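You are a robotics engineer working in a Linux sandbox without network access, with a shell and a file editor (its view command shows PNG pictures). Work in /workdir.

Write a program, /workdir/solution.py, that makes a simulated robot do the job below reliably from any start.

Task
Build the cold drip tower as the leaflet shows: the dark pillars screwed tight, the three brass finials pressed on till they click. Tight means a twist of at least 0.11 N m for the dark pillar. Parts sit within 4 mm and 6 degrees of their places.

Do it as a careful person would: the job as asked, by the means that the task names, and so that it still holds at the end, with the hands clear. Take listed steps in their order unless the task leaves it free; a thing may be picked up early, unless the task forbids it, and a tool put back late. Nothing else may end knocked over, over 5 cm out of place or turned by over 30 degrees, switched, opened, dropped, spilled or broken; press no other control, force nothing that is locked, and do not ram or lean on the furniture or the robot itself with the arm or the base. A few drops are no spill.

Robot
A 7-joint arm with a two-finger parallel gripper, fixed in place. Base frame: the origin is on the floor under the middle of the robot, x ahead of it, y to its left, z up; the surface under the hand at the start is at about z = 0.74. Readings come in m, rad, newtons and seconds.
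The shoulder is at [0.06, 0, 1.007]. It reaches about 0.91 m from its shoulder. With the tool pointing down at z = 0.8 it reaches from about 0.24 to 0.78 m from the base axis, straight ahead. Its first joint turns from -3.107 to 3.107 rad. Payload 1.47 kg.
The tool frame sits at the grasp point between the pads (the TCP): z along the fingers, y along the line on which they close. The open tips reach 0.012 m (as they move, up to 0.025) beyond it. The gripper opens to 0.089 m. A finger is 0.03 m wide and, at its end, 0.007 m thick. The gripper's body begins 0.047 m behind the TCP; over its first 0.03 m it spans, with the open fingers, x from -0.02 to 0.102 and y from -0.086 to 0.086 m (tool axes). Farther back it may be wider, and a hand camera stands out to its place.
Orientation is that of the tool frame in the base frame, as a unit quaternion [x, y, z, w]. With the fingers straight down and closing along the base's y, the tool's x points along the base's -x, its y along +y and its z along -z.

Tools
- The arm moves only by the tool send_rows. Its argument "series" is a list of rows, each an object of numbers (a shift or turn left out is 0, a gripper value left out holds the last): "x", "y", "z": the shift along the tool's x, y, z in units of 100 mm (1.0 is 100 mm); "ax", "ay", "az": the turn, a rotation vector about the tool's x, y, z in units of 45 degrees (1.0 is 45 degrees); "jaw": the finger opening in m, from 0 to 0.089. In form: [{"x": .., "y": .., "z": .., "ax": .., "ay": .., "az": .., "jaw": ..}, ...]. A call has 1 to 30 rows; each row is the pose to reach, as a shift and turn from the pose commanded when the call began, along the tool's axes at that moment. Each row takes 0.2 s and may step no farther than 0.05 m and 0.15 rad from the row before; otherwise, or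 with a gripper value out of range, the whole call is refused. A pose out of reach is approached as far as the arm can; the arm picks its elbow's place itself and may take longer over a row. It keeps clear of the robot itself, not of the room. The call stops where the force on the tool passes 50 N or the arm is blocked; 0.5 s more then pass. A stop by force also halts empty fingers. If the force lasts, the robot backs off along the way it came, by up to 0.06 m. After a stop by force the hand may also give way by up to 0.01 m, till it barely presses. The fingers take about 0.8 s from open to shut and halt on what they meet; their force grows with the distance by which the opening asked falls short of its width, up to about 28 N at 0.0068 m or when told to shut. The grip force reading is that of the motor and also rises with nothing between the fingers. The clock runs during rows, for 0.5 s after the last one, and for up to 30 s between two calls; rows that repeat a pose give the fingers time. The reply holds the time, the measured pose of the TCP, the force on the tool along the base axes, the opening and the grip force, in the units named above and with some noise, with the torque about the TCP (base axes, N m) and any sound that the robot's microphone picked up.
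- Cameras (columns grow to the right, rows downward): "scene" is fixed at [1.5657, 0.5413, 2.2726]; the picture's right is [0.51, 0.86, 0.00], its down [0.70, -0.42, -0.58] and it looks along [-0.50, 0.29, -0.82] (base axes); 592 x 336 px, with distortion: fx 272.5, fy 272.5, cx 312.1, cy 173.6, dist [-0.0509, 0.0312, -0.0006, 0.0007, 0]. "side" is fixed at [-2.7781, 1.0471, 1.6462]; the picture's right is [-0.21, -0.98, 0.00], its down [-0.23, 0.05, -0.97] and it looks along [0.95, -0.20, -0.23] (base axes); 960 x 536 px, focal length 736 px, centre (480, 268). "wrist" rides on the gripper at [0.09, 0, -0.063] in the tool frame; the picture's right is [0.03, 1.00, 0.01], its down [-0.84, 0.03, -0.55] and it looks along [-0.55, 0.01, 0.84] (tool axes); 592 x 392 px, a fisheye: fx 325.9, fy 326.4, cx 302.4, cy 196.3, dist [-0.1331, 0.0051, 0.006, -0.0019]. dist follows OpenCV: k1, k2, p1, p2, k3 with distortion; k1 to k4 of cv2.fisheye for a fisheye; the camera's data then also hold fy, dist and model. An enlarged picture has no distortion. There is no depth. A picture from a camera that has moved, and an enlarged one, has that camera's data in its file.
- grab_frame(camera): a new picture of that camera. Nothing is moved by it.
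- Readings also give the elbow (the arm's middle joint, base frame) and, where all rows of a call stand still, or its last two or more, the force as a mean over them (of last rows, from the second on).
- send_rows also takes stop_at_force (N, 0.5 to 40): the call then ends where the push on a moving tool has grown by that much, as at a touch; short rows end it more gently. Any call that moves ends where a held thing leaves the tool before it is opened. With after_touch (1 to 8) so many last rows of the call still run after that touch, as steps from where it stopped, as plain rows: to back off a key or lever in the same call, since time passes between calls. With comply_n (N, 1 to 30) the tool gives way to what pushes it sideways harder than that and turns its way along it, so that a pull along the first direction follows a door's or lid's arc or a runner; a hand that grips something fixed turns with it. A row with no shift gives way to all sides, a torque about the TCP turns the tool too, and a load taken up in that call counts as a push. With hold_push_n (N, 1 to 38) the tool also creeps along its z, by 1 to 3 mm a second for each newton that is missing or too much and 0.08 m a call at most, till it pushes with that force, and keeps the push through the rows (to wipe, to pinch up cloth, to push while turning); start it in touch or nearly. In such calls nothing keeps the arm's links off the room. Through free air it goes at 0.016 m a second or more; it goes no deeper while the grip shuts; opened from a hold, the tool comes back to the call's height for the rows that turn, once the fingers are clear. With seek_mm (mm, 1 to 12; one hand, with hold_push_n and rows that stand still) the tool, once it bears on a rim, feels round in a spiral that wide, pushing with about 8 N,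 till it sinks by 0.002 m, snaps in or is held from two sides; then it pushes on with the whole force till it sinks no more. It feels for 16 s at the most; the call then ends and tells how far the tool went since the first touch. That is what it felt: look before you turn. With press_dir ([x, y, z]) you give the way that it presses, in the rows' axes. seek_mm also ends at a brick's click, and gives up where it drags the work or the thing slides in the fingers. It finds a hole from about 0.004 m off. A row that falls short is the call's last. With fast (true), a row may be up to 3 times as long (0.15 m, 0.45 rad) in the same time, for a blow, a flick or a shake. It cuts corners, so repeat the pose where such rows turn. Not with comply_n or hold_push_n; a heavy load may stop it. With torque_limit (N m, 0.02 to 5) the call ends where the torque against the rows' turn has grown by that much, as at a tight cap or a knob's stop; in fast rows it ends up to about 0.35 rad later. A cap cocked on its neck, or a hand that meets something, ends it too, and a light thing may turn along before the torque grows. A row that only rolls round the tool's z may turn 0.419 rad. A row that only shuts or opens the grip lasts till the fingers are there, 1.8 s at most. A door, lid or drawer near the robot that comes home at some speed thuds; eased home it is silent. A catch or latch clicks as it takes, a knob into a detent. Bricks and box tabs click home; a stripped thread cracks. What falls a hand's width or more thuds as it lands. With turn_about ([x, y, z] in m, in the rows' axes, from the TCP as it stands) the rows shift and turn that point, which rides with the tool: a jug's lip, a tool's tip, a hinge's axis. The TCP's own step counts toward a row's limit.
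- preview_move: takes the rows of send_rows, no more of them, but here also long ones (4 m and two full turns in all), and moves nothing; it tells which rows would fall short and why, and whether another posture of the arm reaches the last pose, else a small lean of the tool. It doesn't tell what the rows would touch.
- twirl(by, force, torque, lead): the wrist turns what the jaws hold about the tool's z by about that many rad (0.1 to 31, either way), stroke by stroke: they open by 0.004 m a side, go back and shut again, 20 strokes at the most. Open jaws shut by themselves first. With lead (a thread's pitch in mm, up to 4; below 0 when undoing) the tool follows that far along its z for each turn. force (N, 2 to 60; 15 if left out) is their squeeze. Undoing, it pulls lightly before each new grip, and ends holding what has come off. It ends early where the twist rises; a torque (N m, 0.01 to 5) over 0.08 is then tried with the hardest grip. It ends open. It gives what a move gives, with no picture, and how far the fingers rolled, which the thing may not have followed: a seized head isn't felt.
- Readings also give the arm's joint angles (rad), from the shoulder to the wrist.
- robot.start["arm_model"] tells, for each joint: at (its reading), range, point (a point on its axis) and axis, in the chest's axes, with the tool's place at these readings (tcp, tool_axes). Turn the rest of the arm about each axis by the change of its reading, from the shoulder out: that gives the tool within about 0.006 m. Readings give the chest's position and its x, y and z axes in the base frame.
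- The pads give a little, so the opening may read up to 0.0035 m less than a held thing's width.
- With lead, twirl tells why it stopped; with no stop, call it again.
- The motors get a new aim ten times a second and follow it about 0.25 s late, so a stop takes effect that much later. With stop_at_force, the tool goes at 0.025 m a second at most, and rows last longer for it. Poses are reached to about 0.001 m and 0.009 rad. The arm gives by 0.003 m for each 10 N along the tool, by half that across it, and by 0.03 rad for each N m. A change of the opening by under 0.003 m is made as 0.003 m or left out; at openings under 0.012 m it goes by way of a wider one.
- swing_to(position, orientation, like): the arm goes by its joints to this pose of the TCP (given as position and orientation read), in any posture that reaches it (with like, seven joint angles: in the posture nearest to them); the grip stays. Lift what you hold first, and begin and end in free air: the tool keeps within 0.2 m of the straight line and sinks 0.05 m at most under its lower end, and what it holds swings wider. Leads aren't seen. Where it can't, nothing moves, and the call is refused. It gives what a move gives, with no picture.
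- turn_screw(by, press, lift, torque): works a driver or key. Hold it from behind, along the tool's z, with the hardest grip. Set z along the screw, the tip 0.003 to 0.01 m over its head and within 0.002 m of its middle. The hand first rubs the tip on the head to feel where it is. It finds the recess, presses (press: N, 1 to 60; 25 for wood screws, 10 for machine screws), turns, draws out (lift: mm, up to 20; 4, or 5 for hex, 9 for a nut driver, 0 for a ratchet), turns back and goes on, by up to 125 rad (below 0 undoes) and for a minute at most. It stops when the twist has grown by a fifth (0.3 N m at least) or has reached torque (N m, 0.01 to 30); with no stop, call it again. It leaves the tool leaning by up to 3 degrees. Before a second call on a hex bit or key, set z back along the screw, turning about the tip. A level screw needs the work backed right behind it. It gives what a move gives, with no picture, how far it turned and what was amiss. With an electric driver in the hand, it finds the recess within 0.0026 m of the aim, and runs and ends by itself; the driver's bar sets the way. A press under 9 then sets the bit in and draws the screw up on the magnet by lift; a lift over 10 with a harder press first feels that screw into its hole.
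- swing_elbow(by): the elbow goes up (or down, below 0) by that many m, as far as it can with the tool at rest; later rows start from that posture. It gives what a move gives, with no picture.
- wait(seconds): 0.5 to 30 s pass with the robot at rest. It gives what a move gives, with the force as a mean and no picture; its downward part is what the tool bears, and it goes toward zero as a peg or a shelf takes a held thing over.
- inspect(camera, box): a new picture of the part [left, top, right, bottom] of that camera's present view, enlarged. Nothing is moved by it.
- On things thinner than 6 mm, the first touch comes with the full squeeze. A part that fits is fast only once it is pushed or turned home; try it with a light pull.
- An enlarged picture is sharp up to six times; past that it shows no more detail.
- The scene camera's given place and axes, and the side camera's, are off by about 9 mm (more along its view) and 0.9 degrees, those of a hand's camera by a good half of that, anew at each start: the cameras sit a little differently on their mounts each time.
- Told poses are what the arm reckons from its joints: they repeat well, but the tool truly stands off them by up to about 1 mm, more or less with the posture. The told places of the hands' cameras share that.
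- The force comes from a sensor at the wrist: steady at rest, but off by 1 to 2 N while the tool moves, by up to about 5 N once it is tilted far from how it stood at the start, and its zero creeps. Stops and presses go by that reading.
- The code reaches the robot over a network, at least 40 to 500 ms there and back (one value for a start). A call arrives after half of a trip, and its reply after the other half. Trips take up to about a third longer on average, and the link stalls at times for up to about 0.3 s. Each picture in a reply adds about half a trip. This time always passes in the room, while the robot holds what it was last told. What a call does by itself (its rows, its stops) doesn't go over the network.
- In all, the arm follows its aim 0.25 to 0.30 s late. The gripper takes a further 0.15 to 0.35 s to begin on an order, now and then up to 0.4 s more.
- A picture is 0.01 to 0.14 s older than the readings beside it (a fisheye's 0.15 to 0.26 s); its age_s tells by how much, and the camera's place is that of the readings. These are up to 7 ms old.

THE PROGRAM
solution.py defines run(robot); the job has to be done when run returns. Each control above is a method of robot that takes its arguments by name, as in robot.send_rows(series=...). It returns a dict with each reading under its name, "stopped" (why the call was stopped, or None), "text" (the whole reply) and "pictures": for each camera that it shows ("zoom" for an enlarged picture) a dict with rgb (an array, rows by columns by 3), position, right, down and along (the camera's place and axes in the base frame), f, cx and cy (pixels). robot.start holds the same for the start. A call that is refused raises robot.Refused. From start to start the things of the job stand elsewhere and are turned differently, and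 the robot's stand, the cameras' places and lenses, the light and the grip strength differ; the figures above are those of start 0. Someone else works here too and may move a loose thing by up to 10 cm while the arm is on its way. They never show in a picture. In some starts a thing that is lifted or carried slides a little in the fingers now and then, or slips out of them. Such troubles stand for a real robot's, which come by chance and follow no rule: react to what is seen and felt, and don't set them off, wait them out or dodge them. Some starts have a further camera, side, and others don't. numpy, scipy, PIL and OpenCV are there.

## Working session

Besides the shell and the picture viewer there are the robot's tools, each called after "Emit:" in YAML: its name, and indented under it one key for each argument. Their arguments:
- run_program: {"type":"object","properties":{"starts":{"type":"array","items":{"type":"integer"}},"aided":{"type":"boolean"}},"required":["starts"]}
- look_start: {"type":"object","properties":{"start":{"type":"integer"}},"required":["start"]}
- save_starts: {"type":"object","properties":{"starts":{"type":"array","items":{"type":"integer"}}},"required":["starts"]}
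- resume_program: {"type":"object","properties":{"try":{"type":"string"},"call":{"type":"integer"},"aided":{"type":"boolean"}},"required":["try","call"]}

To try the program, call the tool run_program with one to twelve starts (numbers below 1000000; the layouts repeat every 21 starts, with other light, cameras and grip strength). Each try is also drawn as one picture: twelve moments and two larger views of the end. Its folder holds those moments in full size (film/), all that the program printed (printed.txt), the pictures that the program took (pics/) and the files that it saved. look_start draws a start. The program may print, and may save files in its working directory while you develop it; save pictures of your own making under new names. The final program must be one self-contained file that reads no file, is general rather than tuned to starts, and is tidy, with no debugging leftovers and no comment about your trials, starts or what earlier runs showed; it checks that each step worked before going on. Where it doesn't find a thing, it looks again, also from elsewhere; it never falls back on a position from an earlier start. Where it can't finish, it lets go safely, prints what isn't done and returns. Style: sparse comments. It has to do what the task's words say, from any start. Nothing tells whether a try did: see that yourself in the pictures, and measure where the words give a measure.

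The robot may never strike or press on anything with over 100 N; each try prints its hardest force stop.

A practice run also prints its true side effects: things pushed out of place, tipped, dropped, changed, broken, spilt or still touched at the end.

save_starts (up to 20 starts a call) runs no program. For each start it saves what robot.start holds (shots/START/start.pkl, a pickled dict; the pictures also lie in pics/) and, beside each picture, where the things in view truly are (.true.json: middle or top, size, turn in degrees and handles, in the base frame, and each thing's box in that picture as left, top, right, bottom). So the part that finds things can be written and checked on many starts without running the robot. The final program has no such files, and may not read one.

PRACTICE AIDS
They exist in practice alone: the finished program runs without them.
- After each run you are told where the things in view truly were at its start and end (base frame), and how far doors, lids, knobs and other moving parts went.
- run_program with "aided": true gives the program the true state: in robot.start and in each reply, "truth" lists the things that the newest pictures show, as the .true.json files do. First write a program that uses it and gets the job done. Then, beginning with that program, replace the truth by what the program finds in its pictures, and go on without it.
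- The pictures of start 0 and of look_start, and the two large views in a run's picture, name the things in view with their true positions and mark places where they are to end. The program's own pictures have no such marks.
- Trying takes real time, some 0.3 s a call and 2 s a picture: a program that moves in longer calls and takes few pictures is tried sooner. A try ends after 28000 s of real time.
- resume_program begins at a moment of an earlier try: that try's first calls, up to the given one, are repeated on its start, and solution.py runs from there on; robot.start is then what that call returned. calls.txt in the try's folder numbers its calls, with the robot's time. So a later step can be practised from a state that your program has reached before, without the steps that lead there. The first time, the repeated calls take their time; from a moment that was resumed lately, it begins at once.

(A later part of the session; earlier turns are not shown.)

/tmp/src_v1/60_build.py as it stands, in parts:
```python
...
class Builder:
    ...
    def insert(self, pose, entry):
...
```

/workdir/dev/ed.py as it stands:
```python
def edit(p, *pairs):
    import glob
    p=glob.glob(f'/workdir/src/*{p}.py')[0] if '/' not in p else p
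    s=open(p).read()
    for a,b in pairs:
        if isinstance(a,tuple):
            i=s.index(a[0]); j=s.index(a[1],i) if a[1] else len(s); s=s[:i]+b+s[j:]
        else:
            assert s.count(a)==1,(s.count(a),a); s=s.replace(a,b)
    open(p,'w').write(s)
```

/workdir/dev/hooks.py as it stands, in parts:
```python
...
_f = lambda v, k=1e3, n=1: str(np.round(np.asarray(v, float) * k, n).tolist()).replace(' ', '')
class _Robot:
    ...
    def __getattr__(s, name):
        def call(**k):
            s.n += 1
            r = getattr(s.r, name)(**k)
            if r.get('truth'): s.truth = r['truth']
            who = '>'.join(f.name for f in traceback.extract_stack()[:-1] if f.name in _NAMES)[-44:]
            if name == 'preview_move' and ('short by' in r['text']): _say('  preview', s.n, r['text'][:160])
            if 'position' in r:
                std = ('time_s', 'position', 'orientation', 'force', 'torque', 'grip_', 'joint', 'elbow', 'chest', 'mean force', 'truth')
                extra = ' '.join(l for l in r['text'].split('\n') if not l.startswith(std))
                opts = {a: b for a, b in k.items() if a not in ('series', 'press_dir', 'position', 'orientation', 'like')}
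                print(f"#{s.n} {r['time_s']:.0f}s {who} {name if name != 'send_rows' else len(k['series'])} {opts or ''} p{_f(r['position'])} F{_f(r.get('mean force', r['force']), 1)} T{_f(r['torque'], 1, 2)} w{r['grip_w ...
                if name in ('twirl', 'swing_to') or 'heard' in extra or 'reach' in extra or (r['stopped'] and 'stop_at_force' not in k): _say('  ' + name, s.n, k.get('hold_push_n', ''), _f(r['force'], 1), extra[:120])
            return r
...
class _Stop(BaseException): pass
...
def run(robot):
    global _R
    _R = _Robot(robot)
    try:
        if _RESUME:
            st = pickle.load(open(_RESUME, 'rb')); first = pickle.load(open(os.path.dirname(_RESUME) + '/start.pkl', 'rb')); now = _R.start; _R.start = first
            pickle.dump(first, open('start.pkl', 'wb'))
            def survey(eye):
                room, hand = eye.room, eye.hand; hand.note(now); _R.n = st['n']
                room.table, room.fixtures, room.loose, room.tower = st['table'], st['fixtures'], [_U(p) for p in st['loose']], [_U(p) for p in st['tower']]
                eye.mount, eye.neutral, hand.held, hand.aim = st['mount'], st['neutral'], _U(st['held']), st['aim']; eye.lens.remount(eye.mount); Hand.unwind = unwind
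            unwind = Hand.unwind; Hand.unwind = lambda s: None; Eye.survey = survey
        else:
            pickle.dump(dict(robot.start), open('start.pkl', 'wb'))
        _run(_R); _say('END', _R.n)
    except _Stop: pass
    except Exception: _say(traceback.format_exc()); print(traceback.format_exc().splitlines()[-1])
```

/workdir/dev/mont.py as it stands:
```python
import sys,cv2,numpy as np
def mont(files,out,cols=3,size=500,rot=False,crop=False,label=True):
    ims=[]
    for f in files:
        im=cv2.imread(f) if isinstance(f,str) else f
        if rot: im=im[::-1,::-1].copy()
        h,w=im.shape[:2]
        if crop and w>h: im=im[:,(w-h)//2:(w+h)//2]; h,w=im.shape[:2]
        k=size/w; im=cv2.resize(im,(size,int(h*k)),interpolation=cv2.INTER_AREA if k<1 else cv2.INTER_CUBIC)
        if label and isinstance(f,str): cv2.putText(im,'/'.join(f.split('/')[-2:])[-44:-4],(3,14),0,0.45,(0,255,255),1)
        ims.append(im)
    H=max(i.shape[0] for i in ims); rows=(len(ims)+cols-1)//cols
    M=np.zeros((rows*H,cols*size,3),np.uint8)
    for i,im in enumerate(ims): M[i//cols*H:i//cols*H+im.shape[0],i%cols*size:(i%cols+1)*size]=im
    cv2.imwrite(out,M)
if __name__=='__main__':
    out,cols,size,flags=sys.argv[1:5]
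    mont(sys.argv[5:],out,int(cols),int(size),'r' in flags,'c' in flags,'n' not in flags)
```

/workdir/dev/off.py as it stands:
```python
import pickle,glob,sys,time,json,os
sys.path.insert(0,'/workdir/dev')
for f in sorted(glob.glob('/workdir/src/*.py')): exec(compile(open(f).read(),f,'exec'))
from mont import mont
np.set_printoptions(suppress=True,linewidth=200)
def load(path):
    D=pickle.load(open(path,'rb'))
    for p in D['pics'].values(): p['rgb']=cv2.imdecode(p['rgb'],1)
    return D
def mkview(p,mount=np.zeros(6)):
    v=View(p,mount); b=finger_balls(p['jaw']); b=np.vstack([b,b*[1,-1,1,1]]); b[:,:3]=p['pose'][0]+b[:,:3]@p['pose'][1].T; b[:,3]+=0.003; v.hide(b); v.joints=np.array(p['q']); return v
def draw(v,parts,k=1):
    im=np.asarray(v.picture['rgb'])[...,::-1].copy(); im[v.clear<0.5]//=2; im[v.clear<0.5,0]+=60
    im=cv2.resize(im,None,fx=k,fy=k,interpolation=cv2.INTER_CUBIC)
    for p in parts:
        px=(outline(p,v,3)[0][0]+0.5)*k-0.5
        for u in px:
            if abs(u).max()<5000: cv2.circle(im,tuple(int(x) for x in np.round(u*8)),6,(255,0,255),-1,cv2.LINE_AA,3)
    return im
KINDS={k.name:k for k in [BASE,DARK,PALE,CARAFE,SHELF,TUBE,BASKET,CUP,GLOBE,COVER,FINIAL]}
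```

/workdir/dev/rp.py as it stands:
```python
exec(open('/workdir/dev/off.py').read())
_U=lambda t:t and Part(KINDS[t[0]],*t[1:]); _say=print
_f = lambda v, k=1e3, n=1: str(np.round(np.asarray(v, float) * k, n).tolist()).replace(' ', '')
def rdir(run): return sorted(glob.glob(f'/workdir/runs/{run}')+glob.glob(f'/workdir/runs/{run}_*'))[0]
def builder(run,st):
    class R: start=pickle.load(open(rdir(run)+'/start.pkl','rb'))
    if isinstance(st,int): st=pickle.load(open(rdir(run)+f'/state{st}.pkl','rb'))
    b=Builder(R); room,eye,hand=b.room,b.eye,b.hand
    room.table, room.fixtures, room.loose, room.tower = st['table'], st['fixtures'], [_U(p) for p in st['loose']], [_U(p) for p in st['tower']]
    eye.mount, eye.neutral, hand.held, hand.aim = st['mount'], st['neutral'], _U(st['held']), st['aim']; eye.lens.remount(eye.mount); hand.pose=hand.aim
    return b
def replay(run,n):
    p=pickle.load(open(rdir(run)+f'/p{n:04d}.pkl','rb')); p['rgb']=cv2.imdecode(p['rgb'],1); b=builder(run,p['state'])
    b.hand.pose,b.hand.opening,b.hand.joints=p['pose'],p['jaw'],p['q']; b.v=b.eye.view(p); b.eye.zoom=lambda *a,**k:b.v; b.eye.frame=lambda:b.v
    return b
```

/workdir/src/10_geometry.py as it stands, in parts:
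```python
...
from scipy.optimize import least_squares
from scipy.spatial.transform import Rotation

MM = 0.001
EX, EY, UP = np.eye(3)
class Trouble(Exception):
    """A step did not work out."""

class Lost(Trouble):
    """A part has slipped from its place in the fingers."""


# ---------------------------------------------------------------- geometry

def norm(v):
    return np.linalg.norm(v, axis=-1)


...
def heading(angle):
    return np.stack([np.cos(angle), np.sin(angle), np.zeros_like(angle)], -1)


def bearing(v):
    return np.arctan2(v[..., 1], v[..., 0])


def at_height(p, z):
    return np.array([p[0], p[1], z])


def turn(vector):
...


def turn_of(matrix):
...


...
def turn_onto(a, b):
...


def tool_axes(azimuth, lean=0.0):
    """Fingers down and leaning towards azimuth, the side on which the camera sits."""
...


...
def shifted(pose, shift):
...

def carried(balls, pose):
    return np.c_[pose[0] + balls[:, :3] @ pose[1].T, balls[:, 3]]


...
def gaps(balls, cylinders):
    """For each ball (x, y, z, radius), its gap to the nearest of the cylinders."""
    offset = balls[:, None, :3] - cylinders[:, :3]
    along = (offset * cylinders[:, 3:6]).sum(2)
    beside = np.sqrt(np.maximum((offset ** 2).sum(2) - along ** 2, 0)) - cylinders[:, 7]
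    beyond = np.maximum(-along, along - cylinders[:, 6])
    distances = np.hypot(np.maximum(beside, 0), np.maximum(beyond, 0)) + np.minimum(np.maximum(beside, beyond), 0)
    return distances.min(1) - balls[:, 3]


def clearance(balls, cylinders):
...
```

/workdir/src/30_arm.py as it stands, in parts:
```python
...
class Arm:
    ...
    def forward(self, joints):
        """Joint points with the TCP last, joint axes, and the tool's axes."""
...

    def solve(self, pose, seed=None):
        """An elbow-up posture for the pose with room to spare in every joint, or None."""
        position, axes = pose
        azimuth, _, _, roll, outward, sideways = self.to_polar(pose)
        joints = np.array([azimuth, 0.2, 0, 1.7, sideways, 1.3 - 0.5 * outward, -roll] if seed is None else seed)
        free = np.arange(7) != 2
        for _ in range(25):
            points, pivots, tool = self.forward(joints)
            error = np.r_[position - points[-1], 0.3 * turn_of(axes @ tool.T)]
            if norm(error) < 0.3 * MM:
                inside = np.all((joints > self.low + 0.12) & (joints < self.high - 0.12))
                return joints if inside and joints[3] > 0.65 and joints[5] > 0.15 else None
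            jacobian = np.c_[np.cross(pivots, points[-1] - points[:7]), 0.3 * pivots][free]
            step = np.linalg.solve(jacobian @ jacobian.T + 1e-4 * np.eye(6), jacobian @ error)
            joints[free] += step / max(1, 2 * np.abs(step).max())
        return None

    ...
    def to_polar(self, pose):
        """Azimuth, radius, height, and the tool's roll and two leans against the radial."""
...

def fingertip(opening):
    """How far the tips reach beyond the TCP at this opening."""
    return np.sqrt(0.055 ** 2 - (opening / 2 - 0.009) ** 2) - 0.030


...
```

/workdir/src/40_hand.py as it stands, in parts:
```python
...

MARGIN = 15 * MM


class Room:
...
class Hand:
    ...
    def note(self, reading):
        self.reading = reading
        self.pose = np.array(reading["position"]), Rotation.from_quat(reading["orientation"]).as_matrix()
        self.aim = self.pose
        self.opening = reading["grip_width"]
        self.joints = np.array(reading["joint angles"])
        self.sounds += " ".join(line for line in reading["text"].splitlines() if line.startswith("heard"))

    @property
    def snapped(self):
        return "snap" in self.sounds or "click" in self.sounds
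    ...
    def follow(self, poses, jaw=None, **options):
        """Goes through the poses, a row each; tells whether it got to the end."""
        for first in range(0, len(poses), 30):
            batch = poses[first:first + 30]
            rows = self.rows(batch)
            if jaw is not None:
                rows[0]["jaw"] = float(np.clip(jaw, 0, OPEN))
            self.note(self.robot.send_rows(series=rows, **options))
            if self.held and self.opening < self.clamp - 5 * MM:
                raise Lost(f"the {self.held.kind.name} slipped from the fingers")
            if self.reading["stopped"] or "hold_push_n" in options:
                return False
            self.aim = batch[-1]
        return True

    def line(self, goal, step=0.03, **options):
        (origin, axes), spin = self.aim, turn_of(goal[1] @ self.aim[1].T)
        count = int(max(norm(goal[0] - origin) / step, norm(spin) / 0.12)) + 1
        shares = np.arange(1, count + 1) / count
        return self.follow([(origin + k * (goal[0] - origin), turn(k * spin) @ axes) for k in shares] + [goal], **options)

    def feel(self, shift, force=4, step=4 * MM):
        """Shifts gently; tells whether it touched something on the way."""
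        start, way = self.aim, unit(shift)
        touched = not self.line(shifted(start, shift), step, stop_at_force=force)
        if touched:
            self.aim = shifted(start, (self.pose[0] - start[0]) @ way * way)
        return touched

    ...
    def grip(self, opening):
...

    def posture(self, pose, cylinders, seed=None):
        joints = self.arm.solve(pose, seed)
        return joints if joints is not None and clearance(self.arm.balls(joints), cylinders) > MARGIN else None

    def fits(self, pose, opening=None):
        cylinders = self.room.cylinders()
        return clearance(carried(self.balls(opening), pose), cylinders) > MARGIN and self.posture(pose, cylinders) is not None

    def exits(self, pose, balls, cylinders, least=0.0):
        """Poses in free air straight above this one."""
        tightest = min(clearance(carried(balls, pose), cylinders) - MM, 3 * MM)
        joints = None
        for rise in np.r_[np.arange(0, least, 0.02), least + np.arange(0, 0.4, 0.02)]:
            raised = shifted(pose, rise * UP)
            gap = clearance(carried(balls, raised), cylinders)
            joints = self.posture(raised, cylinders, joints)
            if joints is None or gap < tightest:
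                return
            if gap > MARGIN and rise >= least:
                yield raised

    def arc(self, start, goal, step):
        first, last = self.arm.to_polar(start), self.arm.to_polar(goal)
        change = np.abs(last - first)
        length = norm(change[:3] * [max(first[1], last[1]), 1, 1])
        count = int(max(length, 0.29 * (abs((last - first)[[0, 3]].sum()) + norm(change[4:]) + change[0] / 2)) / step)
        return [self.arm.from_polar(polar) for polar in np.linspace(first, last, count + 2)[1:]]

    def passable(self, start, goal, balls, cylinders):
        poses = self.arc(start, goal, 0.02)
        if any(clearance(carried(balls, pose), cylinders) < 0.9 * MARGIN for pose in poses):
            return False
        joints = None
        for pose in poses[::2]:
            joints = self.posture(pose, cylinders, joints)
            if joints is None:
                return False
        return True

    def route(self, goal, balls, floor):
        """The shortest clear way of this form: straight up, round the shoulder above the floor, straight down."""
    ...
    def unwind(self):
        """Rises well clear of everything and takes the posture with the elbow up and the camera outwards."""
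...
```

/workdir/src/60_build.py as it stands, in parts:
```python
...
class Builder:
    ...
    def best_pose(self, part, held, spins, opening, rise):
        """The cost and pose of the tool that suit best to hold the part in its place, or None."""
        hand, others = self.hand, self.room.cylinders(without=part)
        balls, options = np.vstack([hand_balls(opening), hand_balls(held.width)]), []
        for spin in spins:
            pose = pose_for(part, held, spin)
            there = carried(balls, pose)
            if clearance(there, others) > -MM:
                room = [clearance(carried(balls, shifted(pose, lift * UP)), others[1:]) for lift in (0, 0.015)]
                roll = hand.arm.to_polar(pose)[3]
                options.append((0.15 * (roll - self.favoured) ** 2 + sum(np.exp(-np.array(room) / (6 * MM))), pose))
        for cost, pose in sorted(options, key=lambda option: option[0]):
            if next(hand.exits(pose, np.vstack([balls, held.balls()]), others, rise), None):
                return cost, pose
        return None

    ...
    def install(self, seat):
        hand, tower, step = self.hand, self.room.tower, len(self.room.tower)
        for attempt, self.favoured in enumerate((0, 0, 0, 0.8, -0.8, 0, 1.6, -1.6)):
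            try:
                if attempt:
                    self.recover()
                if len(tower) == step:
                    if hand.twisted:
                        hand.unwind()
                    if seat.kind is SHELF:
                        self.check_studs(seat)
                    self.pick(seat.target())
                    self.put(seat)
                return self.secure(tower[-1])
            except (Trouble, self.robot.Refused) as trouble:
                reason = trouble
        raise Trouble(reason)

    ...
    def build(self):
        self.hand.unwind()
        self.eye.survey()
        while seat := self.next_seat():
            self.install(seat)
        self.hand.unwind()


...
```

View /workdir/start0/pics/000_wrist.png

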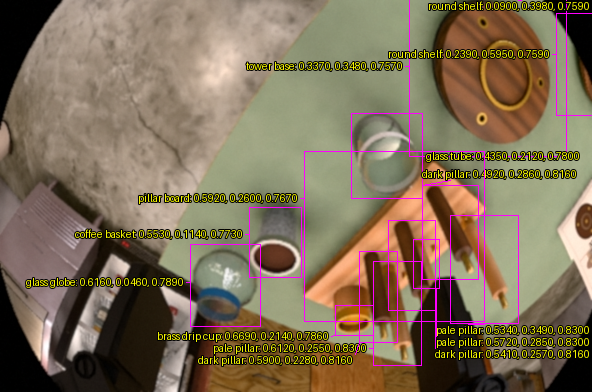

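View /workdir/runs/021_start2/film.png

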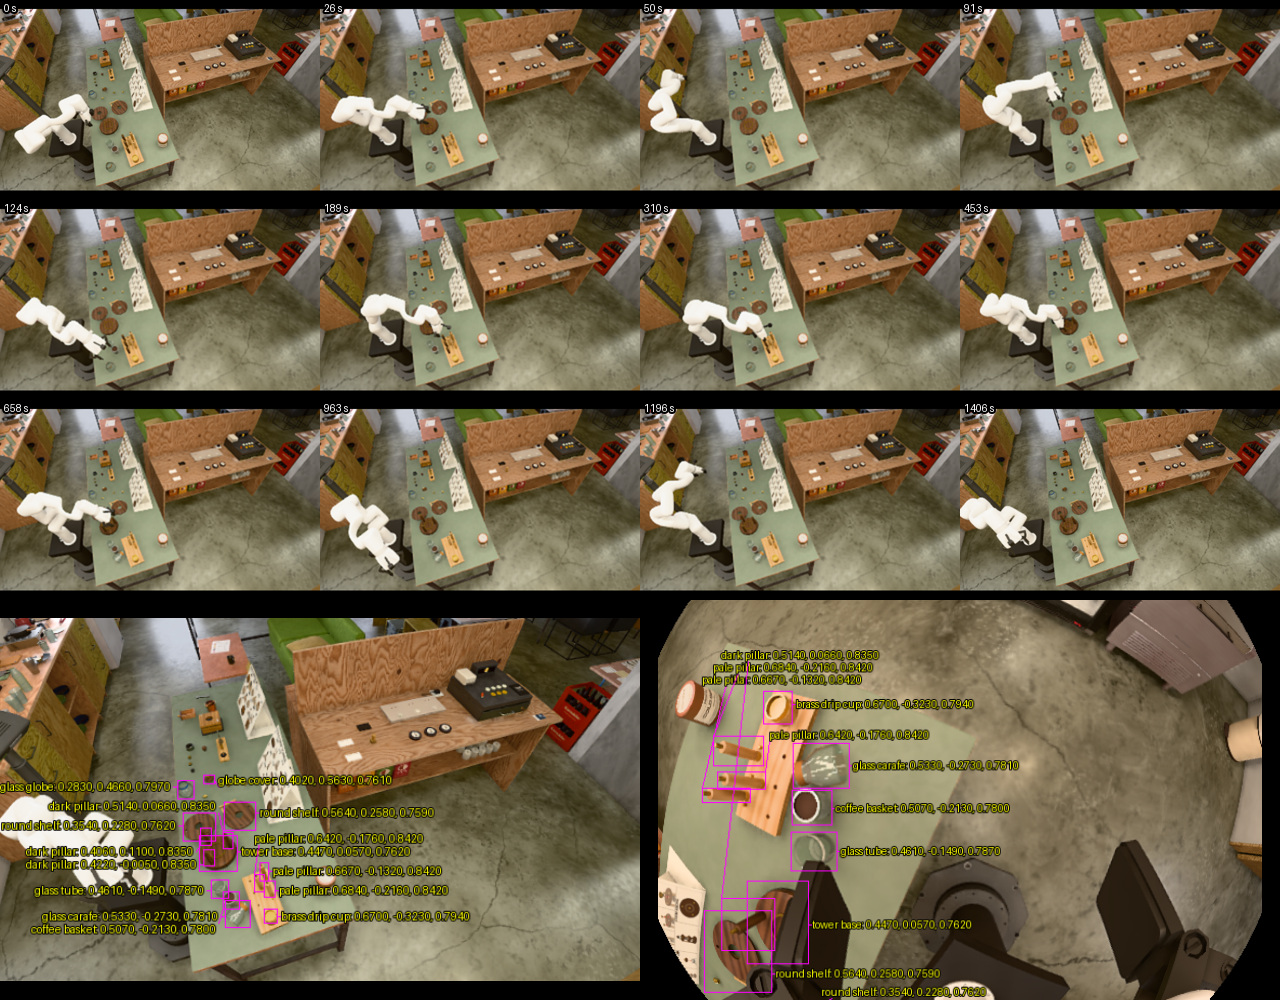

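```bash
cd /workdir && python3 dev/sm.py 021; cat runs/021_start2/printed.txt | tail -30
```

```text
021_start15 U s1.0742 stock s1.0746 |1dar 4.0 tw17.5! |2dar 4.0 tw17.8! |3dar 3.8 tw17.9! |4car 0.3 |5she <send_rows 196  [-0.8,0.0,-0.1] stopped in row 8: the held thing left the tool; the commanded pose is now the m> <TROUBLE 196 the round shelf slipped from the fingers> <seek 214 ('shelf', 0.82, '[531.0,261.0,761.0]', '[0.08,-0.12,0.99]')> -0.7 |6tub 0.2 |7bas -0.2 |8pal -0.1 |9pal 0.4 |10pal 0.7 |11she -0.1 |12fin thud stopped in row 18: the he@#398 <TROUBLE 398 the brass finial slipped from the fingers> <seek 416 ('finial', 0.67, '[618.0,221.0,754.0]', '[0.47,0.88,0.07]')> <TROUBLE 416 no brass finial can be taken where one seemed to be> <seek 433 ('finial', 0.49, '[702.0,239.0,784.0]', '[-0.05,-1.0,0.07]')> <TROUBLE 433 no brass finial can be taken where one seemed to be> <seek 450 ('finial', 0.48, '[618.0,222.0,754.0]', '[0.64,0.77,0.07]')> <TROUBLE 450 no brass finial can be taken where one seemed to be> <seek 467 ('finial', 0.36, '[705.0,238.0,765.0]', '[-0.37,0.93,0.07]')> <TROUBLE 467 no brass finial can be taken where one seemed to be> <seek 484 ('finial', 0.32, '[622.0,218.0,775.0]', '[0.45,0.89,0.07]')> cNone <TROUBLE 487 no brass finial can be taken where one seemed to be> <seek 505 None> 1.6 snap@20 |13fin 2.7 snap@28 |14fin <seek 601 ('finial', 0.58, '[219.0,681.0,754.0]', '[-0.68,0.73,0.07]')> <send_rows 604  [0.0,0.4,-0.5] out of reach, approached as far as the arm can: row 5 (row 5: joint 1 at its end> <TROUBLE 604 the hand was held up: stopped in row 6: the arm was blocked (forearm on something outside); the co> U cNone <TROUBLE 616 no brass finial can be taken where one seemed to be> <seek 634 ('finial', 0.88, '[208.0,742.0,757.0]', '[-0.0,0.0,1.0]')>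 cNone <TROUBLE 637 no brass finial can be taken where one seemed to be> <seek 655 ('finial', 0.6, '[304.0,797.0,765.0]', '[0.92,0.39,0.07]')> <TROUBLE 655 no brass finial can be taken where one seemed to be> <seek 672 ('finial', 0.53, '[209.0,742.0,757.0]', '[-0.0,0.0,1.0]')> cNone <TROUBLE 675 no brass finial can be taken where one seemed to be> <seek 692 ('finial', 0.51, '[217.0,682.0,757.0]', '[0.0,0.0,1.0]')> cNone <TROUBLE 695 no brass finial can be taken where one seemed to be> <seek 712 ('finial', 0.39, '[300.0,789.0,784.0]', '[0.93,0.36,0.07]')> <TROUBLE 712 no brass finial can be taken where one seemed to be> <seek 729 ('finial', 0.4, '[416.0,773.0,775.0]', '[0.69,0.72,0.07]')> <TROUBLE 729 no brass finial can be taken where one seemed to be> <TROUBLE 729 no brass finial can be taken where one seemed to be> <<run_path>.Trouble: no brass finial can be taken where one seemed to be> 

021_start18 U s0.9285 stock s0.9273 |1dar 4.8 tw18.3 tw2.3! |2dar thud stopped in row 15: the he@#125 <TROUBLE 125 the dark pillar slipped from the fingers> <seek 143 ('dark', 0.5, '[472.0,-309.0,755.0]', '[0.3,0.95,0.12]')> <TROUBLE 143 no dark pillar can be taken where one seemed to be> <seek 160 ('dark', 0.35, '[466.0,-332.0,751.0]', '[-0.31,-0.94,-0.13]')> h179:0.66/0.7 m180bas:F0.27/0.0 <TROUBLE 180 the tower is not where it was> h182:0.68/0.6 h186:0.63/0.3 5.8 4.1 tw19.2 tw2.3! |3dar h248:0.58/0.5 m249bas:F0.43/0.0 <TROUBLE 249 the tower is not where it was> h251:0.69/18.3 h254:0.6/0.3 1.1 h280:0.77/28.7 m281bas:F0.34/0.0 <TROUBLE 281 the tower is not where it was> <TROUBLE 283 the place of the dark pillar is out of reach> <TROUBLE 285 the place of the dark pillar is out of reach> <TROUBLE 287 the place of the dark pillar is out of reach> <TROUBLE 289 the place of the dark pillar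 is out of reach> <TROUBLE 291 the place of the dark pillar is out of reach> <TROUBLE 293 the place of the dark pillar is out of reach> <TROUBLE 293 the place of the dark pillar is out of reach> <<run_path>.Trouble: the place of the dark pillar is out of reach> 

021_start2 U s1.0201 stock s1.0196 |1dar 4.4 tw17.6! |2dar 4.6 tw17.4! |3dar 4.5 tw17.4! |4car <send_rows 176  [1.5,-0.6,0.3] stopped in row 4: the held thing left the tool; the commanded pose is now the me> <TROUBLE 176 the glass carafe slipped from the fingers> <seek 194 ('carafe', 0.36, '[534.0,-273.0,780.0]', '[0.72,0.69,0.0]')> <TROUBLE 194 no glass carafe can be taken where one seemed to be> <seek 211 None> <seek 241 ('carafe', 0.46, '[920.0,-217.0,791.0]', '[-0.0,-0.0,1.0]')> <TROUBLE 241 no glass carafe can be taken where one seemed to be> <seek 259 None> <seek 289 ('carafe', 0.35, '[966.0,152.0,808.0]', '[-0.24,0.97,0.06]')> <TROUBLE 289 no glass carafe can be taken where one seemed to be> <seek 307 None> <seek 337 ('carafe', 0.31, '[915.0,-208.0,808.0]', '[0.6,0.8,-0.01]')> <TROUBLE 337 no glass carafe can be taken where one seemed to be> <seek 354 None> <seek 384 ('carafe', 0.32, '[927.0,-227.0,781.0]', '[0.55,-0.84,0.05]')> <TROUBLE 384 no glass carafe can be taken where one seemed to be> <seek 402 None> <seek 432 None> <seek 462 ('carafe', 0.39, '[565.0,-714.0,809.0]', '[0.97,0.24,-0.01]')> <TROUBLE 462 no glass carafe can be taken where one seemed to be> <seek 479 None> <seek 509 None> <seek 539 ('carafe', 0.4, '[569.0,-729.0,791.0]', '[0.96,0.27,0.02]')> <TROUBLE 539 no glass carafe can be taken where one seemed to be> <TROUBLE 539 no glass carafe can be taken where one seemed to be> <<run_path>.Trouble: no glass carafe can be taken where one seemed to be> 

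021_start9 U s0.9272 stock s0.9282 |1dar 2.3 tw15.0! |2dar 2.4 tw15.2! |3dar 11.5 4.9 tw15.2! |4car 0.2 |5she -0.3 |6tub 0.2 |7bas -0.2 |8pal 0.4 |9pal 0.2 |10pal h335:0.94/11.7 15.0 15.8 15.6 15.5 16.6 16.4 16.1 16.1 4.0 3.8 3.5 3.3 15.1 3.2 3.2 3.0 2.8 2.2 2.5 2.2 0.5 m424pal:T0.94/12.6 m427pal:F0.44/0.0 m430pal:T0.57/12.4 <RuntimeError: the pale pillar is not seen in its place> 

<run_path>.Trouble: no glass carafe can be taken where one seemed to be
```

```bash
cd /workdir; python3 dev/sm.py 013 020 | cut -c1-900; grep -n -i "thud\|crack\|left the tool\|shatter" runs/013*/log.txt runs/020*/log.txt runs/021*/log.txt | grep '#' | cut -c1-260; python3 - <<'E'
import sys,glob,cv2
sys.path.insert(0,'dev')
from mont import mont
ims=[]
for k in range(21):
    f=sorted(glob.glob(f'shots/{k}/**/*scene.png',recursive=True))[0]
    im=cv2.imread(f); cv2.putText(im,str(k),(4,30),0,1,(0,255,255),2); ims.append(im)
mont(ims,'/tmp/a.png',4,480)
E
```

```text
013_start3 s1.078 stock s1.0789 |1dar |2dar |3dar |4car |5she h161:0.55/0.4 m173she:F0.0/0.0 |6tub m186she:F0.0/0.0 m199tub:F0.0/0.0 |7bas m210tub:F0.0/0.0 m219bas:F0.0/0.0 |8pal h231:0.95/33.5 m232she:F0.0/0.0 <TROUBLE 240 there is no clear way for the hand> <TROUBLE 240 there is no clear way for the hand> <TROUBLE 240 there is no clear way for the hand> <TROUBLE 240 gave up> <<run_path>.Trouble: gave up> 

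020_start15 U P50 U s1.0747 stock s1.075 |1dar <send_rows 102  [-0.2,-0.2,0.9] stopped in row 6: the held thing left the tool; the commanded pose is now the m> <TROUBLE 102 the dark pillar slipped from the fingers> <TROUBLE 109 the hand met something in its way> <TROUBLE 116 the hand met something in its way> 4.1 tw17.5! |2dar 4.4 tw17.8! |3dar stock cNone <TROUBLE 200 no dark pillar can be taken where one seemed to be> stock c.56 cNone <TROUBLE 238 no dark pillar can be taken where one seemed to be> stock c.69 h288:0.95/32.7 m289bas:F0.98/0.0 <TROUBLE 289 the tower is not where it was> h293:0.8/31.4 m294bas:F0.98/0.0 <TROUBLE 294 the tower is not where it was> h298:0.71/27.7 m299bas:F0.98/0.0 <TROUBLE 299 the tower is not where it was> h303:0.81/26.2 m304bas:F0.98/0.0 <TROUBLE 304 the tower is not where it was> <TROUBLE 305 gave up> <<run_path>.Trouble: gave up> 

020_start18 U P50 U s0.9285 stock P75 U P79 <TROUBLE 79 there is no clear way for the hand> <<run_path>.Trouble: there is no clear way for the hand> 

020_start2 U P49 U s1.0198 stock s1.0189 |1dar 4.6 tw17.6! |2dar 4.7 tw17.8! |3dar 4.5 tw17.4! |4car <TROUBLE 175 a finger met something on the way to the glass carafe> cNone <TROUBLE 179 no glass carafe can be taken where one seemed to be> stock <TROUBLE 210 no glass carafe can be taken where one seemed to be> stock c.58 c.56 <TROUBLE 255 the fingers did not close on the glass carafe> cNone <TROUBLE 260 no glass carafe can be taken where one seemed to be> stock cNone <TROUBLE 294 no glass carafe can be taken where one seemed to be> <TROUBLE 295 gave up> <<run_path>.Trouble: gave up> 

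020_start9 U P50 U s0.9289 stock P75 U P79 <TROUBLE 79 there is no clear way for the hand> <<run_path>.Trouble: there is no clear way for the hand> 

runs/013_start3/log.txt:226:#235 732s put>insert>settle 2  p[660.3,224.6,1031.3] F[-0.3,0.2,-2.1] T[-0.04,-0.03,0.0] w22.1 q[0.3,0.6,0.2,1.0,-0.1,1.5,0.0] heard: thud
runs/013_start3/log.txt:231:#239 739s put>grip 2  p[661.5,225.8,1031.3] F[-0.2,0.2,0.1] T[-0.03,-0.03,0.01] w33.9 q[0.3,0.6,0.2,1.0,-0.1,1.5,0.1] heard: thud
runs/020_start15/log.txt:51:#102 181s pick 6  p[611.2,-125.7,908.7] F[-0.2,-0.2,0.9] T[-0.03,-0.04,0.0] w8.5 q[0.3,0.4,-0.7,1.7,0.3,1.1,-0.6] stopped in row 6: the held thing left the tool; the commanded pose is now the measured one
runs/021_start15/log.txt:137:#196 528s put>bring>hover>travel>go_along 17  p[486.0,251.8,937.1] F[-0.8,0.0,-0.1] T[-0.02,-0.11,0.01] w22.9 q[0.2,0.1,0.3,2.0,-0.0,1.0,0.2] stopped in row 8: the held thing left the tool; the commanded pose is now the measured on
runs/021_start15/log.txt:312:#398 855s put>bring>hover>travel>go_along 30  p[531.1,327.6,997.5] F[-0.1,0.3,0.2] T[-0.07,-0.02,0.01] w0.0 q[0.5,0.4,-0.1,1.5,0.6,1.4,0.3] heard: thud stopped in row 18: the held thing left the tool; the commanded pose is now the 
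runs/021_start18/log.txt:72:#125 301s put>bring>hover>travel>go_along 20  p[459.5,-322.8,967.7] F[-0.3,1.0,0.6] T[-0.16,-0.04,0.0] w0.0 q[-0.5,0.1,-0.1,1.9,0.0,1.1,-0.3] heard: thud stopped in row 15: the held thing left the tool; the commanded pose is now the
runs/021_start2/log.txt:120:#176 555s put>bring>hover>travel>go_along 23  p[454.3,-345.3,987.7] F[1.5,-0.6,0.3] T[0.07,0.21,0.01] w14.1 q[-0.8,0.2,0.1,1.8,-0.0,1.2,-0.0] stopped in row 4: the held thing left the tool; the commanded pose is now the measured one
```

View /tmp/a.png

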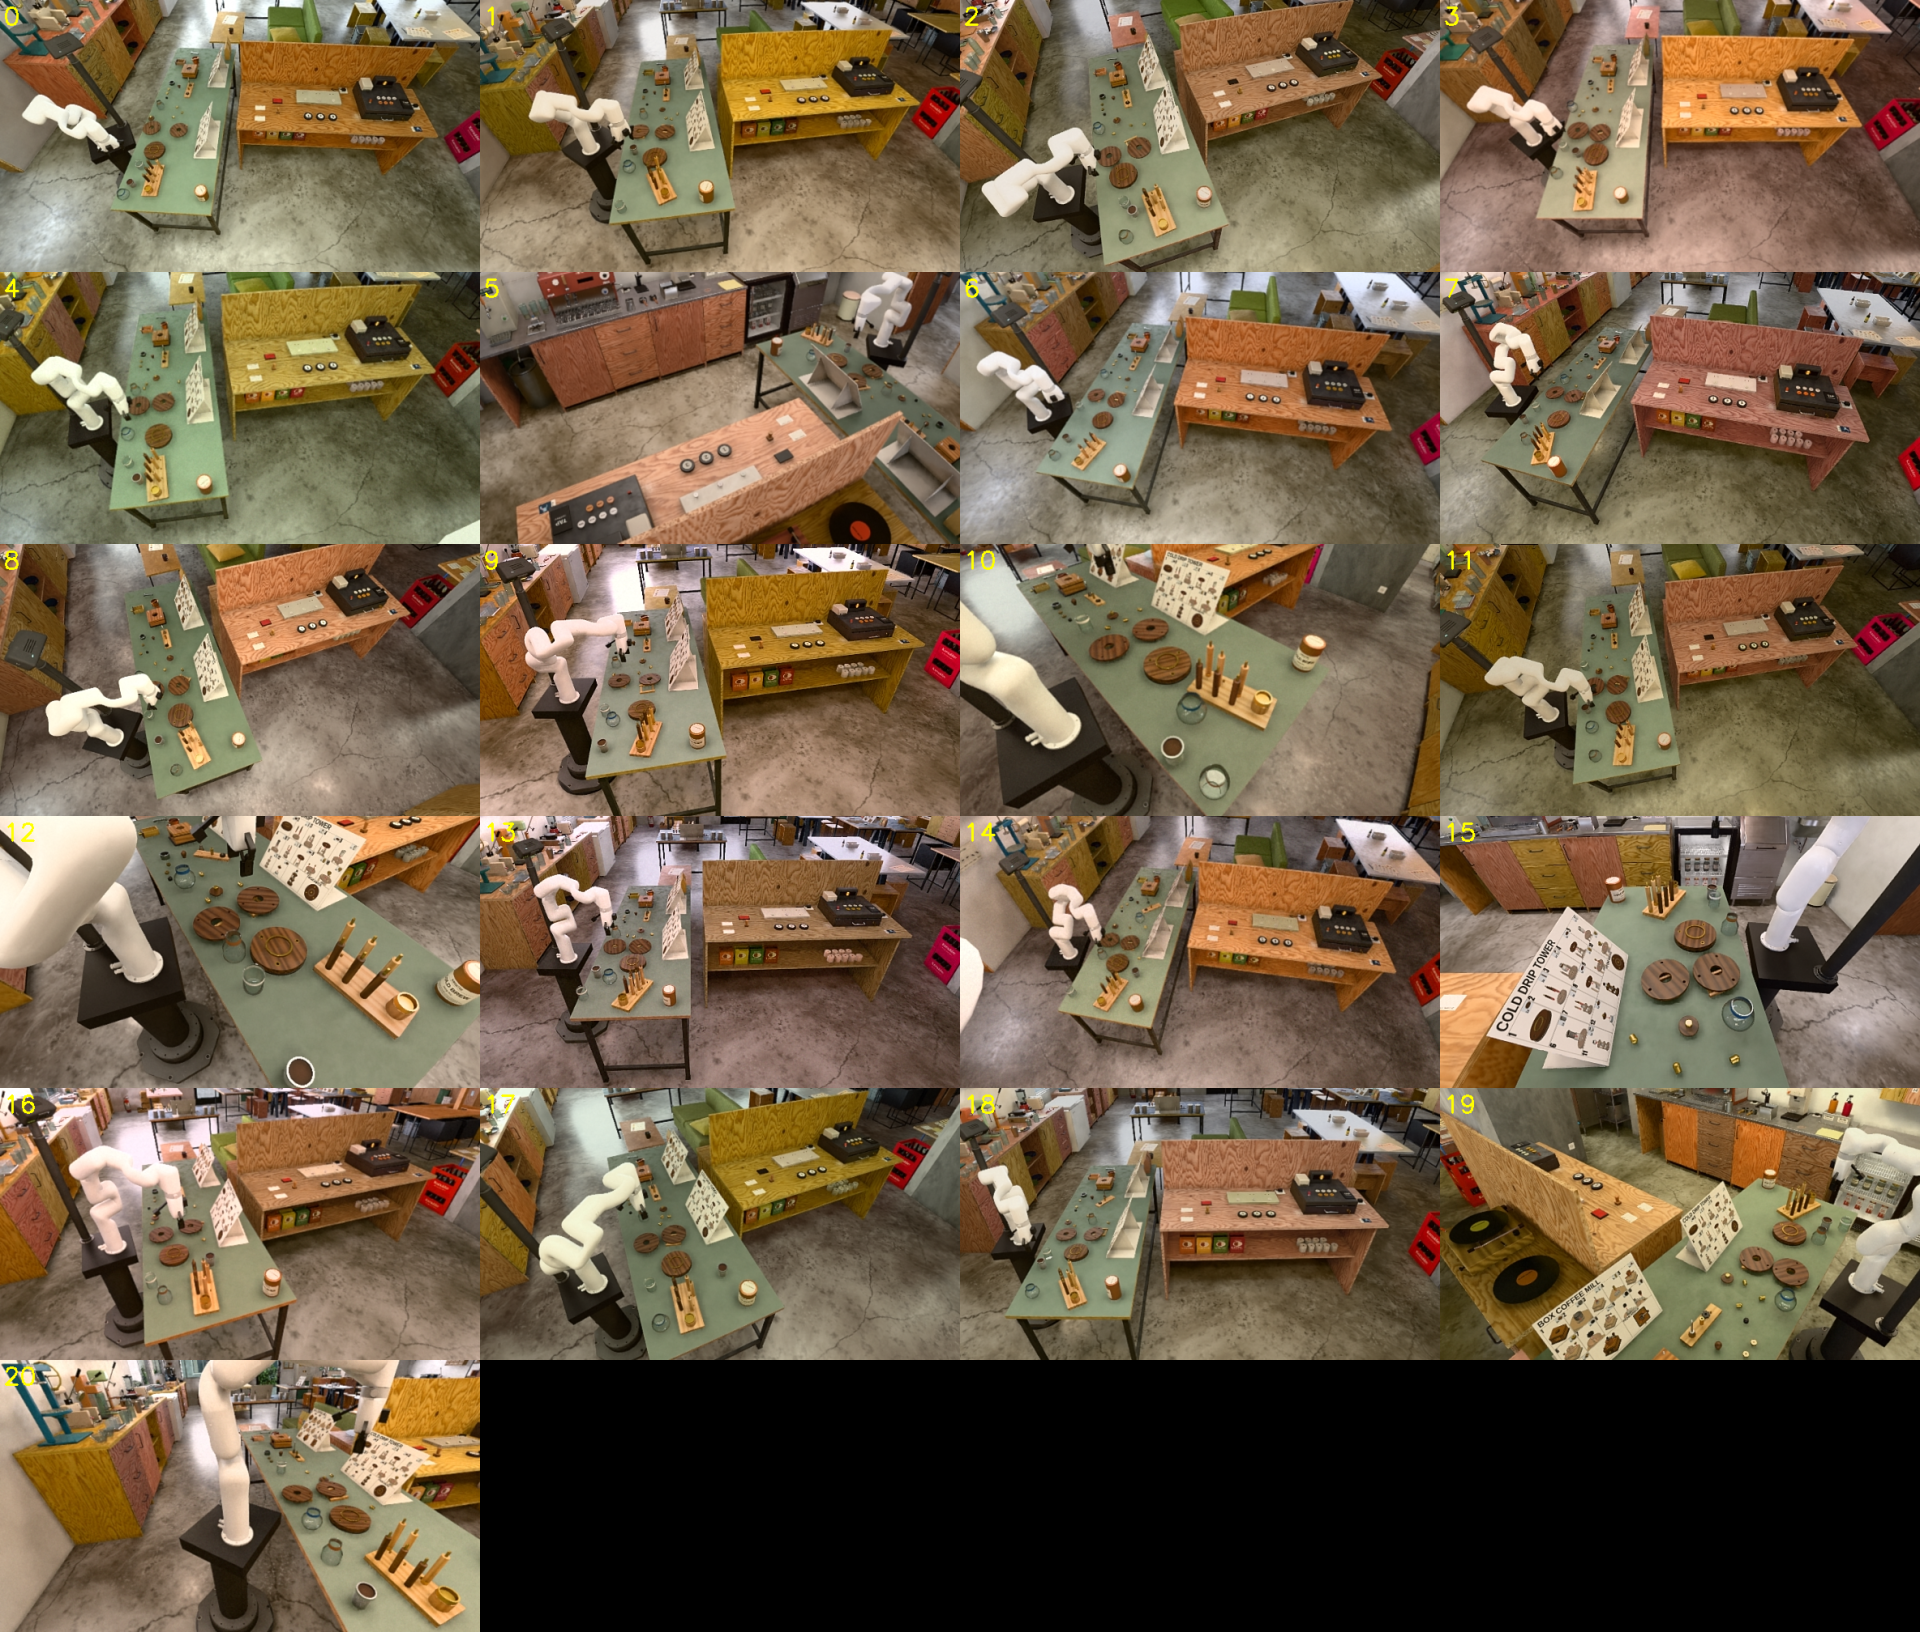

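```bash
cd /workdir && cp -r src /tmp/src_v2 && python3 - <<'E'
import sys; sys.path.insert(0,'dev')
from ed import edit
edit('geometry',
(('    offset = balls[:, None, :3]','    beyond ='),'''    centres, feet, axes = balls[:, :3], cylinders[:, :3], cylinders[:, 3:6]
    along = centres @ axes.T - (feet * axes).sum(1)
    beside = np.sqrt(np.maximum(cdist(centres, feet, "sqeuclidean") - along ** 2, 0)) - cylinders[:, 7]
'''),
('from scipy.spatial.transform','from scipy.spatial.distance import cdist\nfrom scipy.spatial.transform'),
('def carried(balls, pose):','''def between(start, goal, step):
    """Poses along the straight way, the goal last."""
    spin = turn_of(goal[1] @ start[1].T)
    count = int(max(norm(goal[0] - start[0]) / step, norm(spin) / 0.12)) + 1
    return [(start[0] + k * (goal[0] - start[0]), turn(k * spin) @ start[1]) for k in np.arange(1, count + 1) / count]


def carried(balls, pose):'''))
edit('arm',
(('    def solve(self','def fingertip'),'''    def pose(self, joints):
        points, _, axes = self.forward(joints)
        return points[-1], axes

    def azimuth(self, point):
        return bearing(point - self.shoulder)

    def reach(self, point):
        return norm((point - self.shoulder)[..., :2])

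    def place(self, azimuth, reach, height):
        return at_height(self.shoulder + reach * heading(azimuth), height)

    def attitude(self, pose):
        """The tool's roll and its leans outwards and sideways, as seen from the shoulder."""
        axes = turn(-self.azimuth(pose[0]) * UP) @ pose[1]
        lean = turn_onto(-UP, axes[:, 2])
        sideways, inward, _ = turn_of(lean)
        return bearing(lean.T @ axes[:, 0]), -inward, sideways

    def solve(self, pose, seed=None):
        """The joints for the pose, with the elbow up or as in the seed; or None."""
        roll, outward, sideways = self.attitude(pose)
        upright = [self.azimuth(pose[0]), 0.2, 0, 1.7, sideways, 1.3 - 0.5 * outward, -roll]
        joints, free = np.array(upright if seed is None else seed), np.arange(7) != 2
        for _ in range(25):
            points, pivots, tool = self.forward(joints)
            error = np.r_[pose[0] - points[-1], 0.3 * turn_of(pose[1] @ tool.T)]
            if norm(error) < 0.3 * MM:
                return joints
            jacobian = np.c_[np.cross(pivots, points[-1] - points[:7]), 0.3 * pivots][free]
            step = np.linalg.solve(jacobian @ jacobian.T + 1e-4 * np.eye(6), jacobian @ error)
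            joints[free] += step / max(1, 2 * np.abs(step).max())
        return None

    def comfortable(self, joints):
        """Whether every joint has room to spare, with the elbow and the wrist not stretched."""
        return np.all((joints > self.low + 0.12) & (joints < self.high - 0.12)) and joints[3] > 0.65 and joints[5] > 0.15

    def swing(self, start, end, step):
        """Postures from start to end, between which the hand moves by about this step."""
        shares = np.linspace(0, 1, 9)
        poses = [self.pose(start + share * (end - start)) for share in shares]
        pace = max(max(norm(a[0] - b[0]), 0.2 * norm(turn_of(a[1].T @ b[1]))) for a, b in zip(poses, poses[1:]))
        return np.linspace(start, end, int(pace / shares[1] / step) + 2)[1:]

    def balls(self, joints):
        points = self.forward(joints)[0]
        centres = np.vstack([np.linspace(points[3], points[4], 7), np.linspace(points[5], points[6], 3)])
        return np.c_[centres, np.full(len(centres), 0.06)]


'''))
edit('hand',
('MARGIN = 15 * MM\n','MARGIN = 15 * MM\nCRUISE = 0.11                  # the height over the table that longer ways keep to\n'),
('''if line.startswith("heard"))
''','''if line.startswith("heard"))
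        if self.held and self.opening < self.clamp - 5 * MM:
            raise Trouble(f"the {self.held.kind.name} slipped from the fingers")
'''),
('''            if self.held and self.opening < self.clamp - 5 * MM:
                raise Lost(f"the {self.held.kind.name} slipped from the fingers")
''',''),
(('        (origin, axes), spin = self.aim, turn_of(goal','    def feel'),'''        return self.follow(between(self.aim, goal, step) + [goal], **options)

'''),
(('    def posture',None),'''    def posture(self, pose, cylinders, seed=None):
        joints = self.arm.solve(pose, seed)
        fine = joints is not None and self.arm.comfortable(joints) and clearance(self.arm.balls(joints), cylinders) > MARGIN
        return joints if fine else None

    def fits(self, pose, opening=None):
        cylinders = self.room.cylinders()
        return clearance(carried(self.balls(opening), pose), cylinders) > MARGIN and self.posture(pose, cylinders) is not None

    def approaches(self, pose, balls, cylinders, least=0.0):
        """Postures in free air from which the hand comes straight down to this pose."""
        tightest = min(clearance(carried(balls, pose), cylinders) - MM, 3 * MM)
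        joints = None
        for rise in np.r_[np.arange(0, least, 0.02), least + np.arange(0, 0.4, 0.02)]:
            raised = shifted(pose, rise * UP)
            gap = clearance(carried(balls, raised), cylinders)
            joints = self.posture(raised, cylinders, joints)
            if joints is None or gap < tightest:
                return
            if gap > MARGIN and rise >= least:
                yield joints

    def free(self, joints, balls, cylinders):
        return clearance(np.vstack([carried(balls, self.arm.pose(joints)), self.arm.balls(joints)]), cylinders) > 0.9 * MARGIN

    def route(self, goal, balls, floor):
        """Postures of the shortest clear way of this form: straight up, by the joints above the floor, straight down."""
        arm, cylinders, vias = self.arm, self.room.cylinders(), []
        ends = list(self.approaches(goal, balls, cylinders))[::2]
        starts = [arm.solve(shifted(self.aim, rise * UP), self.joints) for rise in np.arange(0, 0.4, 0.03)]
        for pose, (reach, height) in itertools.product((self.aim, goal), ((0.6, 0.35), (0.3, 0.35), (0.48, 0.48), (0.38, 0.56))):
            azimuth = arm.azimuth(pose[0])
            for axes in pose[1], tool_axes(azimuth + np.clip(arm.attitude(pose)[0], -2.5, 2.5)):
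                vias.append(self.posture((arm.place(azimuth, reach, self.room.table + height), axes), cylinders))
        cylinders[0, 6] += floor
        starts, ends, vias = ([joints for joints in postures if joints is not None and self.free(joints, balls, cylinders)]
                              for postures in (starts, ends, vias))
        nodes, reached = ends + vias + starts, set()
        places = [arm.pose(joints)[0] for joints in nodes]
        queue = [(norm(places[k] - self.aim[0]), [k]) for k in range(len(ends + vias), len(nodes))]
        while queue:
            cost, way = heapq.heappop(queue)
            here = way[-1]
            swing = arm.swing(nodes[way[-2]], nodes[here], 0.02) if len(way) > 1 and here not in reached else []
            if here in reached or not all(self.free(joints, balls, cylinders) for joints in swing):
                continue
            if here < len(ends):
                return [nodes[k] for k in way]
            reached.add(here)
            for k in range(len(ends + vias)):
                length = norm(places[k] - places[here]) + 0.1 * np.abs(nodes[k] - nodes[here]).max() + 0.05
                heapq.heappush(queue, (cost + length + (k < len(ends)) * norm(places[k] - goal[0]), way + [k]))
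        return None

    def swing(self, end):
        """Goes by the joints, in stretches short enough to stay near the straight line."""
        for joints in np.linspace(self.joints, end, int(np.abs(end - self.joints)[:6].max()) + 2)[1:]:
            position, axes = self.arm.pose(joints)
            self.note(self.robot.swing_to(position=position.tolist(), like=joints.tolist(),
                                          orientation=Rotation.from_matrix(axes).as_quat().tolist()))
            if self.reading["stopped"]:
                return False
            self.aim = position, axes
        return True

    def travel(self, goal, opening=None):
        """Goes to the goal through free air, slowly with a part; the fingers take their opening once they are clear."""
        arm, balls = self.arm, self.balls(opening)
        way = norm((goal[0] - self.aim[0])[:2]) > 0.05 and self.route(goal, balls, CRUISE) or self.route(goal, balls, 0)
        if not way:
            raise Trouble("there is no clear way for the hand")
        step = 0.025 if self.held else 0.04
        up, down = between(self.aim, arm.pose(way[0]), step), between(arm.pose(way[-1]), goal, step)
        if self.held:
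            legs = [[arm.pose(joints) for joints in arm.swing(start, end, step)] for start, end in zip(way, way[1:])]
            arrived = self.follow([pose for leg in [up, *legs, down] for pose in leg + leg[-1:]])
        else:
            arrived = self.is_at(up[-1]) or self.follow(up)
            if opening is not None and abs(self.opening - opening) > 3 * MM:
                self.grip(opening)
            arrived = arrived and all(map(self.swing, way[1:])) and (self.is_at(goal) or self.follow(down))
        if not arrived or not self.is_at(goal):
            raise Trouble(f"the hand was held up: {self.reading['stopped'] or 'the arm falls short'}")

    def is_at(self, pose):
        return norm(self.pose[0] - pose[0]) < 5 * MM and norm(turn_of(pose[1].T @ self.pose[1])) < 0.03


'''))
edit('geometry',(('class Lost','# ---------------------------------------------------------------- geometry'),''))
edit('build',
('roll = hand.arm.to_polar(pose)[3]','roll = hand.arm.attitude(pose)[0]'),
('''                    if hand.twisted:
                        hand.unwind()
''',''),
('''        self.hand.unwind()
        self.eye.survey()''','        self.eye.survey()'),
('''            self.install(seat)
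        self.hand.unwind()
''','''            self.install(seat)
'''))
edit('/workdir/dev/hooks.py',('; Hand.unwind = unwind',''),('unwind = Hand.unwind; Hand.unwind = lambda s: None; ',''),("if name in ('twirl', 'swing_to') or","if name == 'twirl' or"))
E
cat > /tmp/t.py <<'E'
exec(open('/workdir/dev/rp.py').read())
b=replay('021_start15',210)
p=b.hand.arm.pose(b.hand.joints); print(_f(p[0]-b.hand.pose[0]), _f(turn_of(p[1].T@b.hand.pose[1])))
st=pickle.load(open('runs/021_start15/start.pkl','rb')); print(st.keys()); print(json.dumps(st['truth'])[:1500])
E
python3 /tmp/t.py; sed -n 1,12p runs/021_start15/log.txt | cut -c1-200
```

```text
#2 3s unwind>go_along 9  p[345.8,-250.3,1259.6] F[-0.5,0.2,0.3] T[-0.01,-0.02,-0.01] w88.7 q[-0.6,-0.1,-0.1,1.3,-0.0,2.0,2.4] 
#3 6s unwind swing_to  p[346.4,-249.7,1259.8] F[-0.1,0.0,0.0] T[-0.02,-0.01,0.0] w88.7 q[-0.6,-0.1,-0.1,1.3,-0.0,2.0,0.0] 
  swing_to 3  [-0.1,0.0,0.0] 
#5 10s survey>sweep>go>travel>go_along 15  p[228.3,-448.6,1118.5] F[-0.0,-0.0,0.2] T[-0.01,0.03,-0.01] w88.7 q[-0.9,-0.4,-0.2,2.3,-0.2,0.7,0.2] 
#8 13s survey>sweep>go>travel>go_along 10  p[370.5,-363.6,1118.7] F[0.2,0.6,0.1] T[-0.06,0.0,-0.02] w88.7 q[-0.7,-0.4,-0.1,2.3,-0.1,0.7,0.1] 
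#11 16s survey>sweep>go>travel>go_along 10  p[476.7,-235.4,1118.3] F[0.2,0.5,-0.0] T[-0.04,0.0,-0.01] w88.7 q[-0.5,-0.4,0.0,2.3,-0.0,0.7,0.0] 
#14 20s survey>sweep>go>travel>go_along 10  p[531.5,-78.7,1118.7] F[0.1,1.0,0.0] T[-0.09,-0.01,-0.05] w88.7 q[-0.3,-0.4,0.1,2.3,0.1,0.7,-0.1] 
#17 23s survey>sweep>go>travel>go_along 10  p[529.6,87.8,1118.2] F[-0.1,0.9,-0.3] T[-0.08,-0.02,-0.05] w88.7 q[-0.1,-0.4,0.3,2.3,0.2,0.7,-0.1] 
#20 26s survey>sweep>go>travel>go_along 10  p[471.0,243.1,1118.1] F[-0.2,0.9,-0.0] T[-0.09,-0.01,-0.05] w88.7 q[0.1,-0.5,0.4,2.3,0.3,0.7,-0.2] 
#23 29s survey>sweep>go>travel>go_along 10  p[362.6,368.8,1118.7] F[-0.3,0.8,-0.0] T[-0.09,-0.03,-0.05] w88.7 q[0.3,-0.5,0.5,2.2,0.4,0.8,-0.3] 
#26 32s survey>sweep>go>travel>go_along 10  p[217.9,450.4,1118.9] F[-0.3,0.5,0.2] T[-0.07,-0.01,-0.02] w88.7 q[0.5,-0.5,0.6,2.2,0.5,0.8,-0.3] 
#29 35s survey>sweep>go>travel>go_along 10  p[53.7,477.6,1118.9] F[-0.3,0.3,0.2] T[-0.03,-0.01,-0.01] w88.7 q[0.7,-0.6,0.7,2.2,0.6,0.8,-0.4] Traceback (most recent call last):
  File "/tmp/t.py", line 2, in <module>
    b=replay('021_start15',210)
  File "<string>", line 13, in replay
FileNotFoundError: [Errno 2] No such file or directory: '/workdir/runs/021_start15/p0210.pkl'
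```

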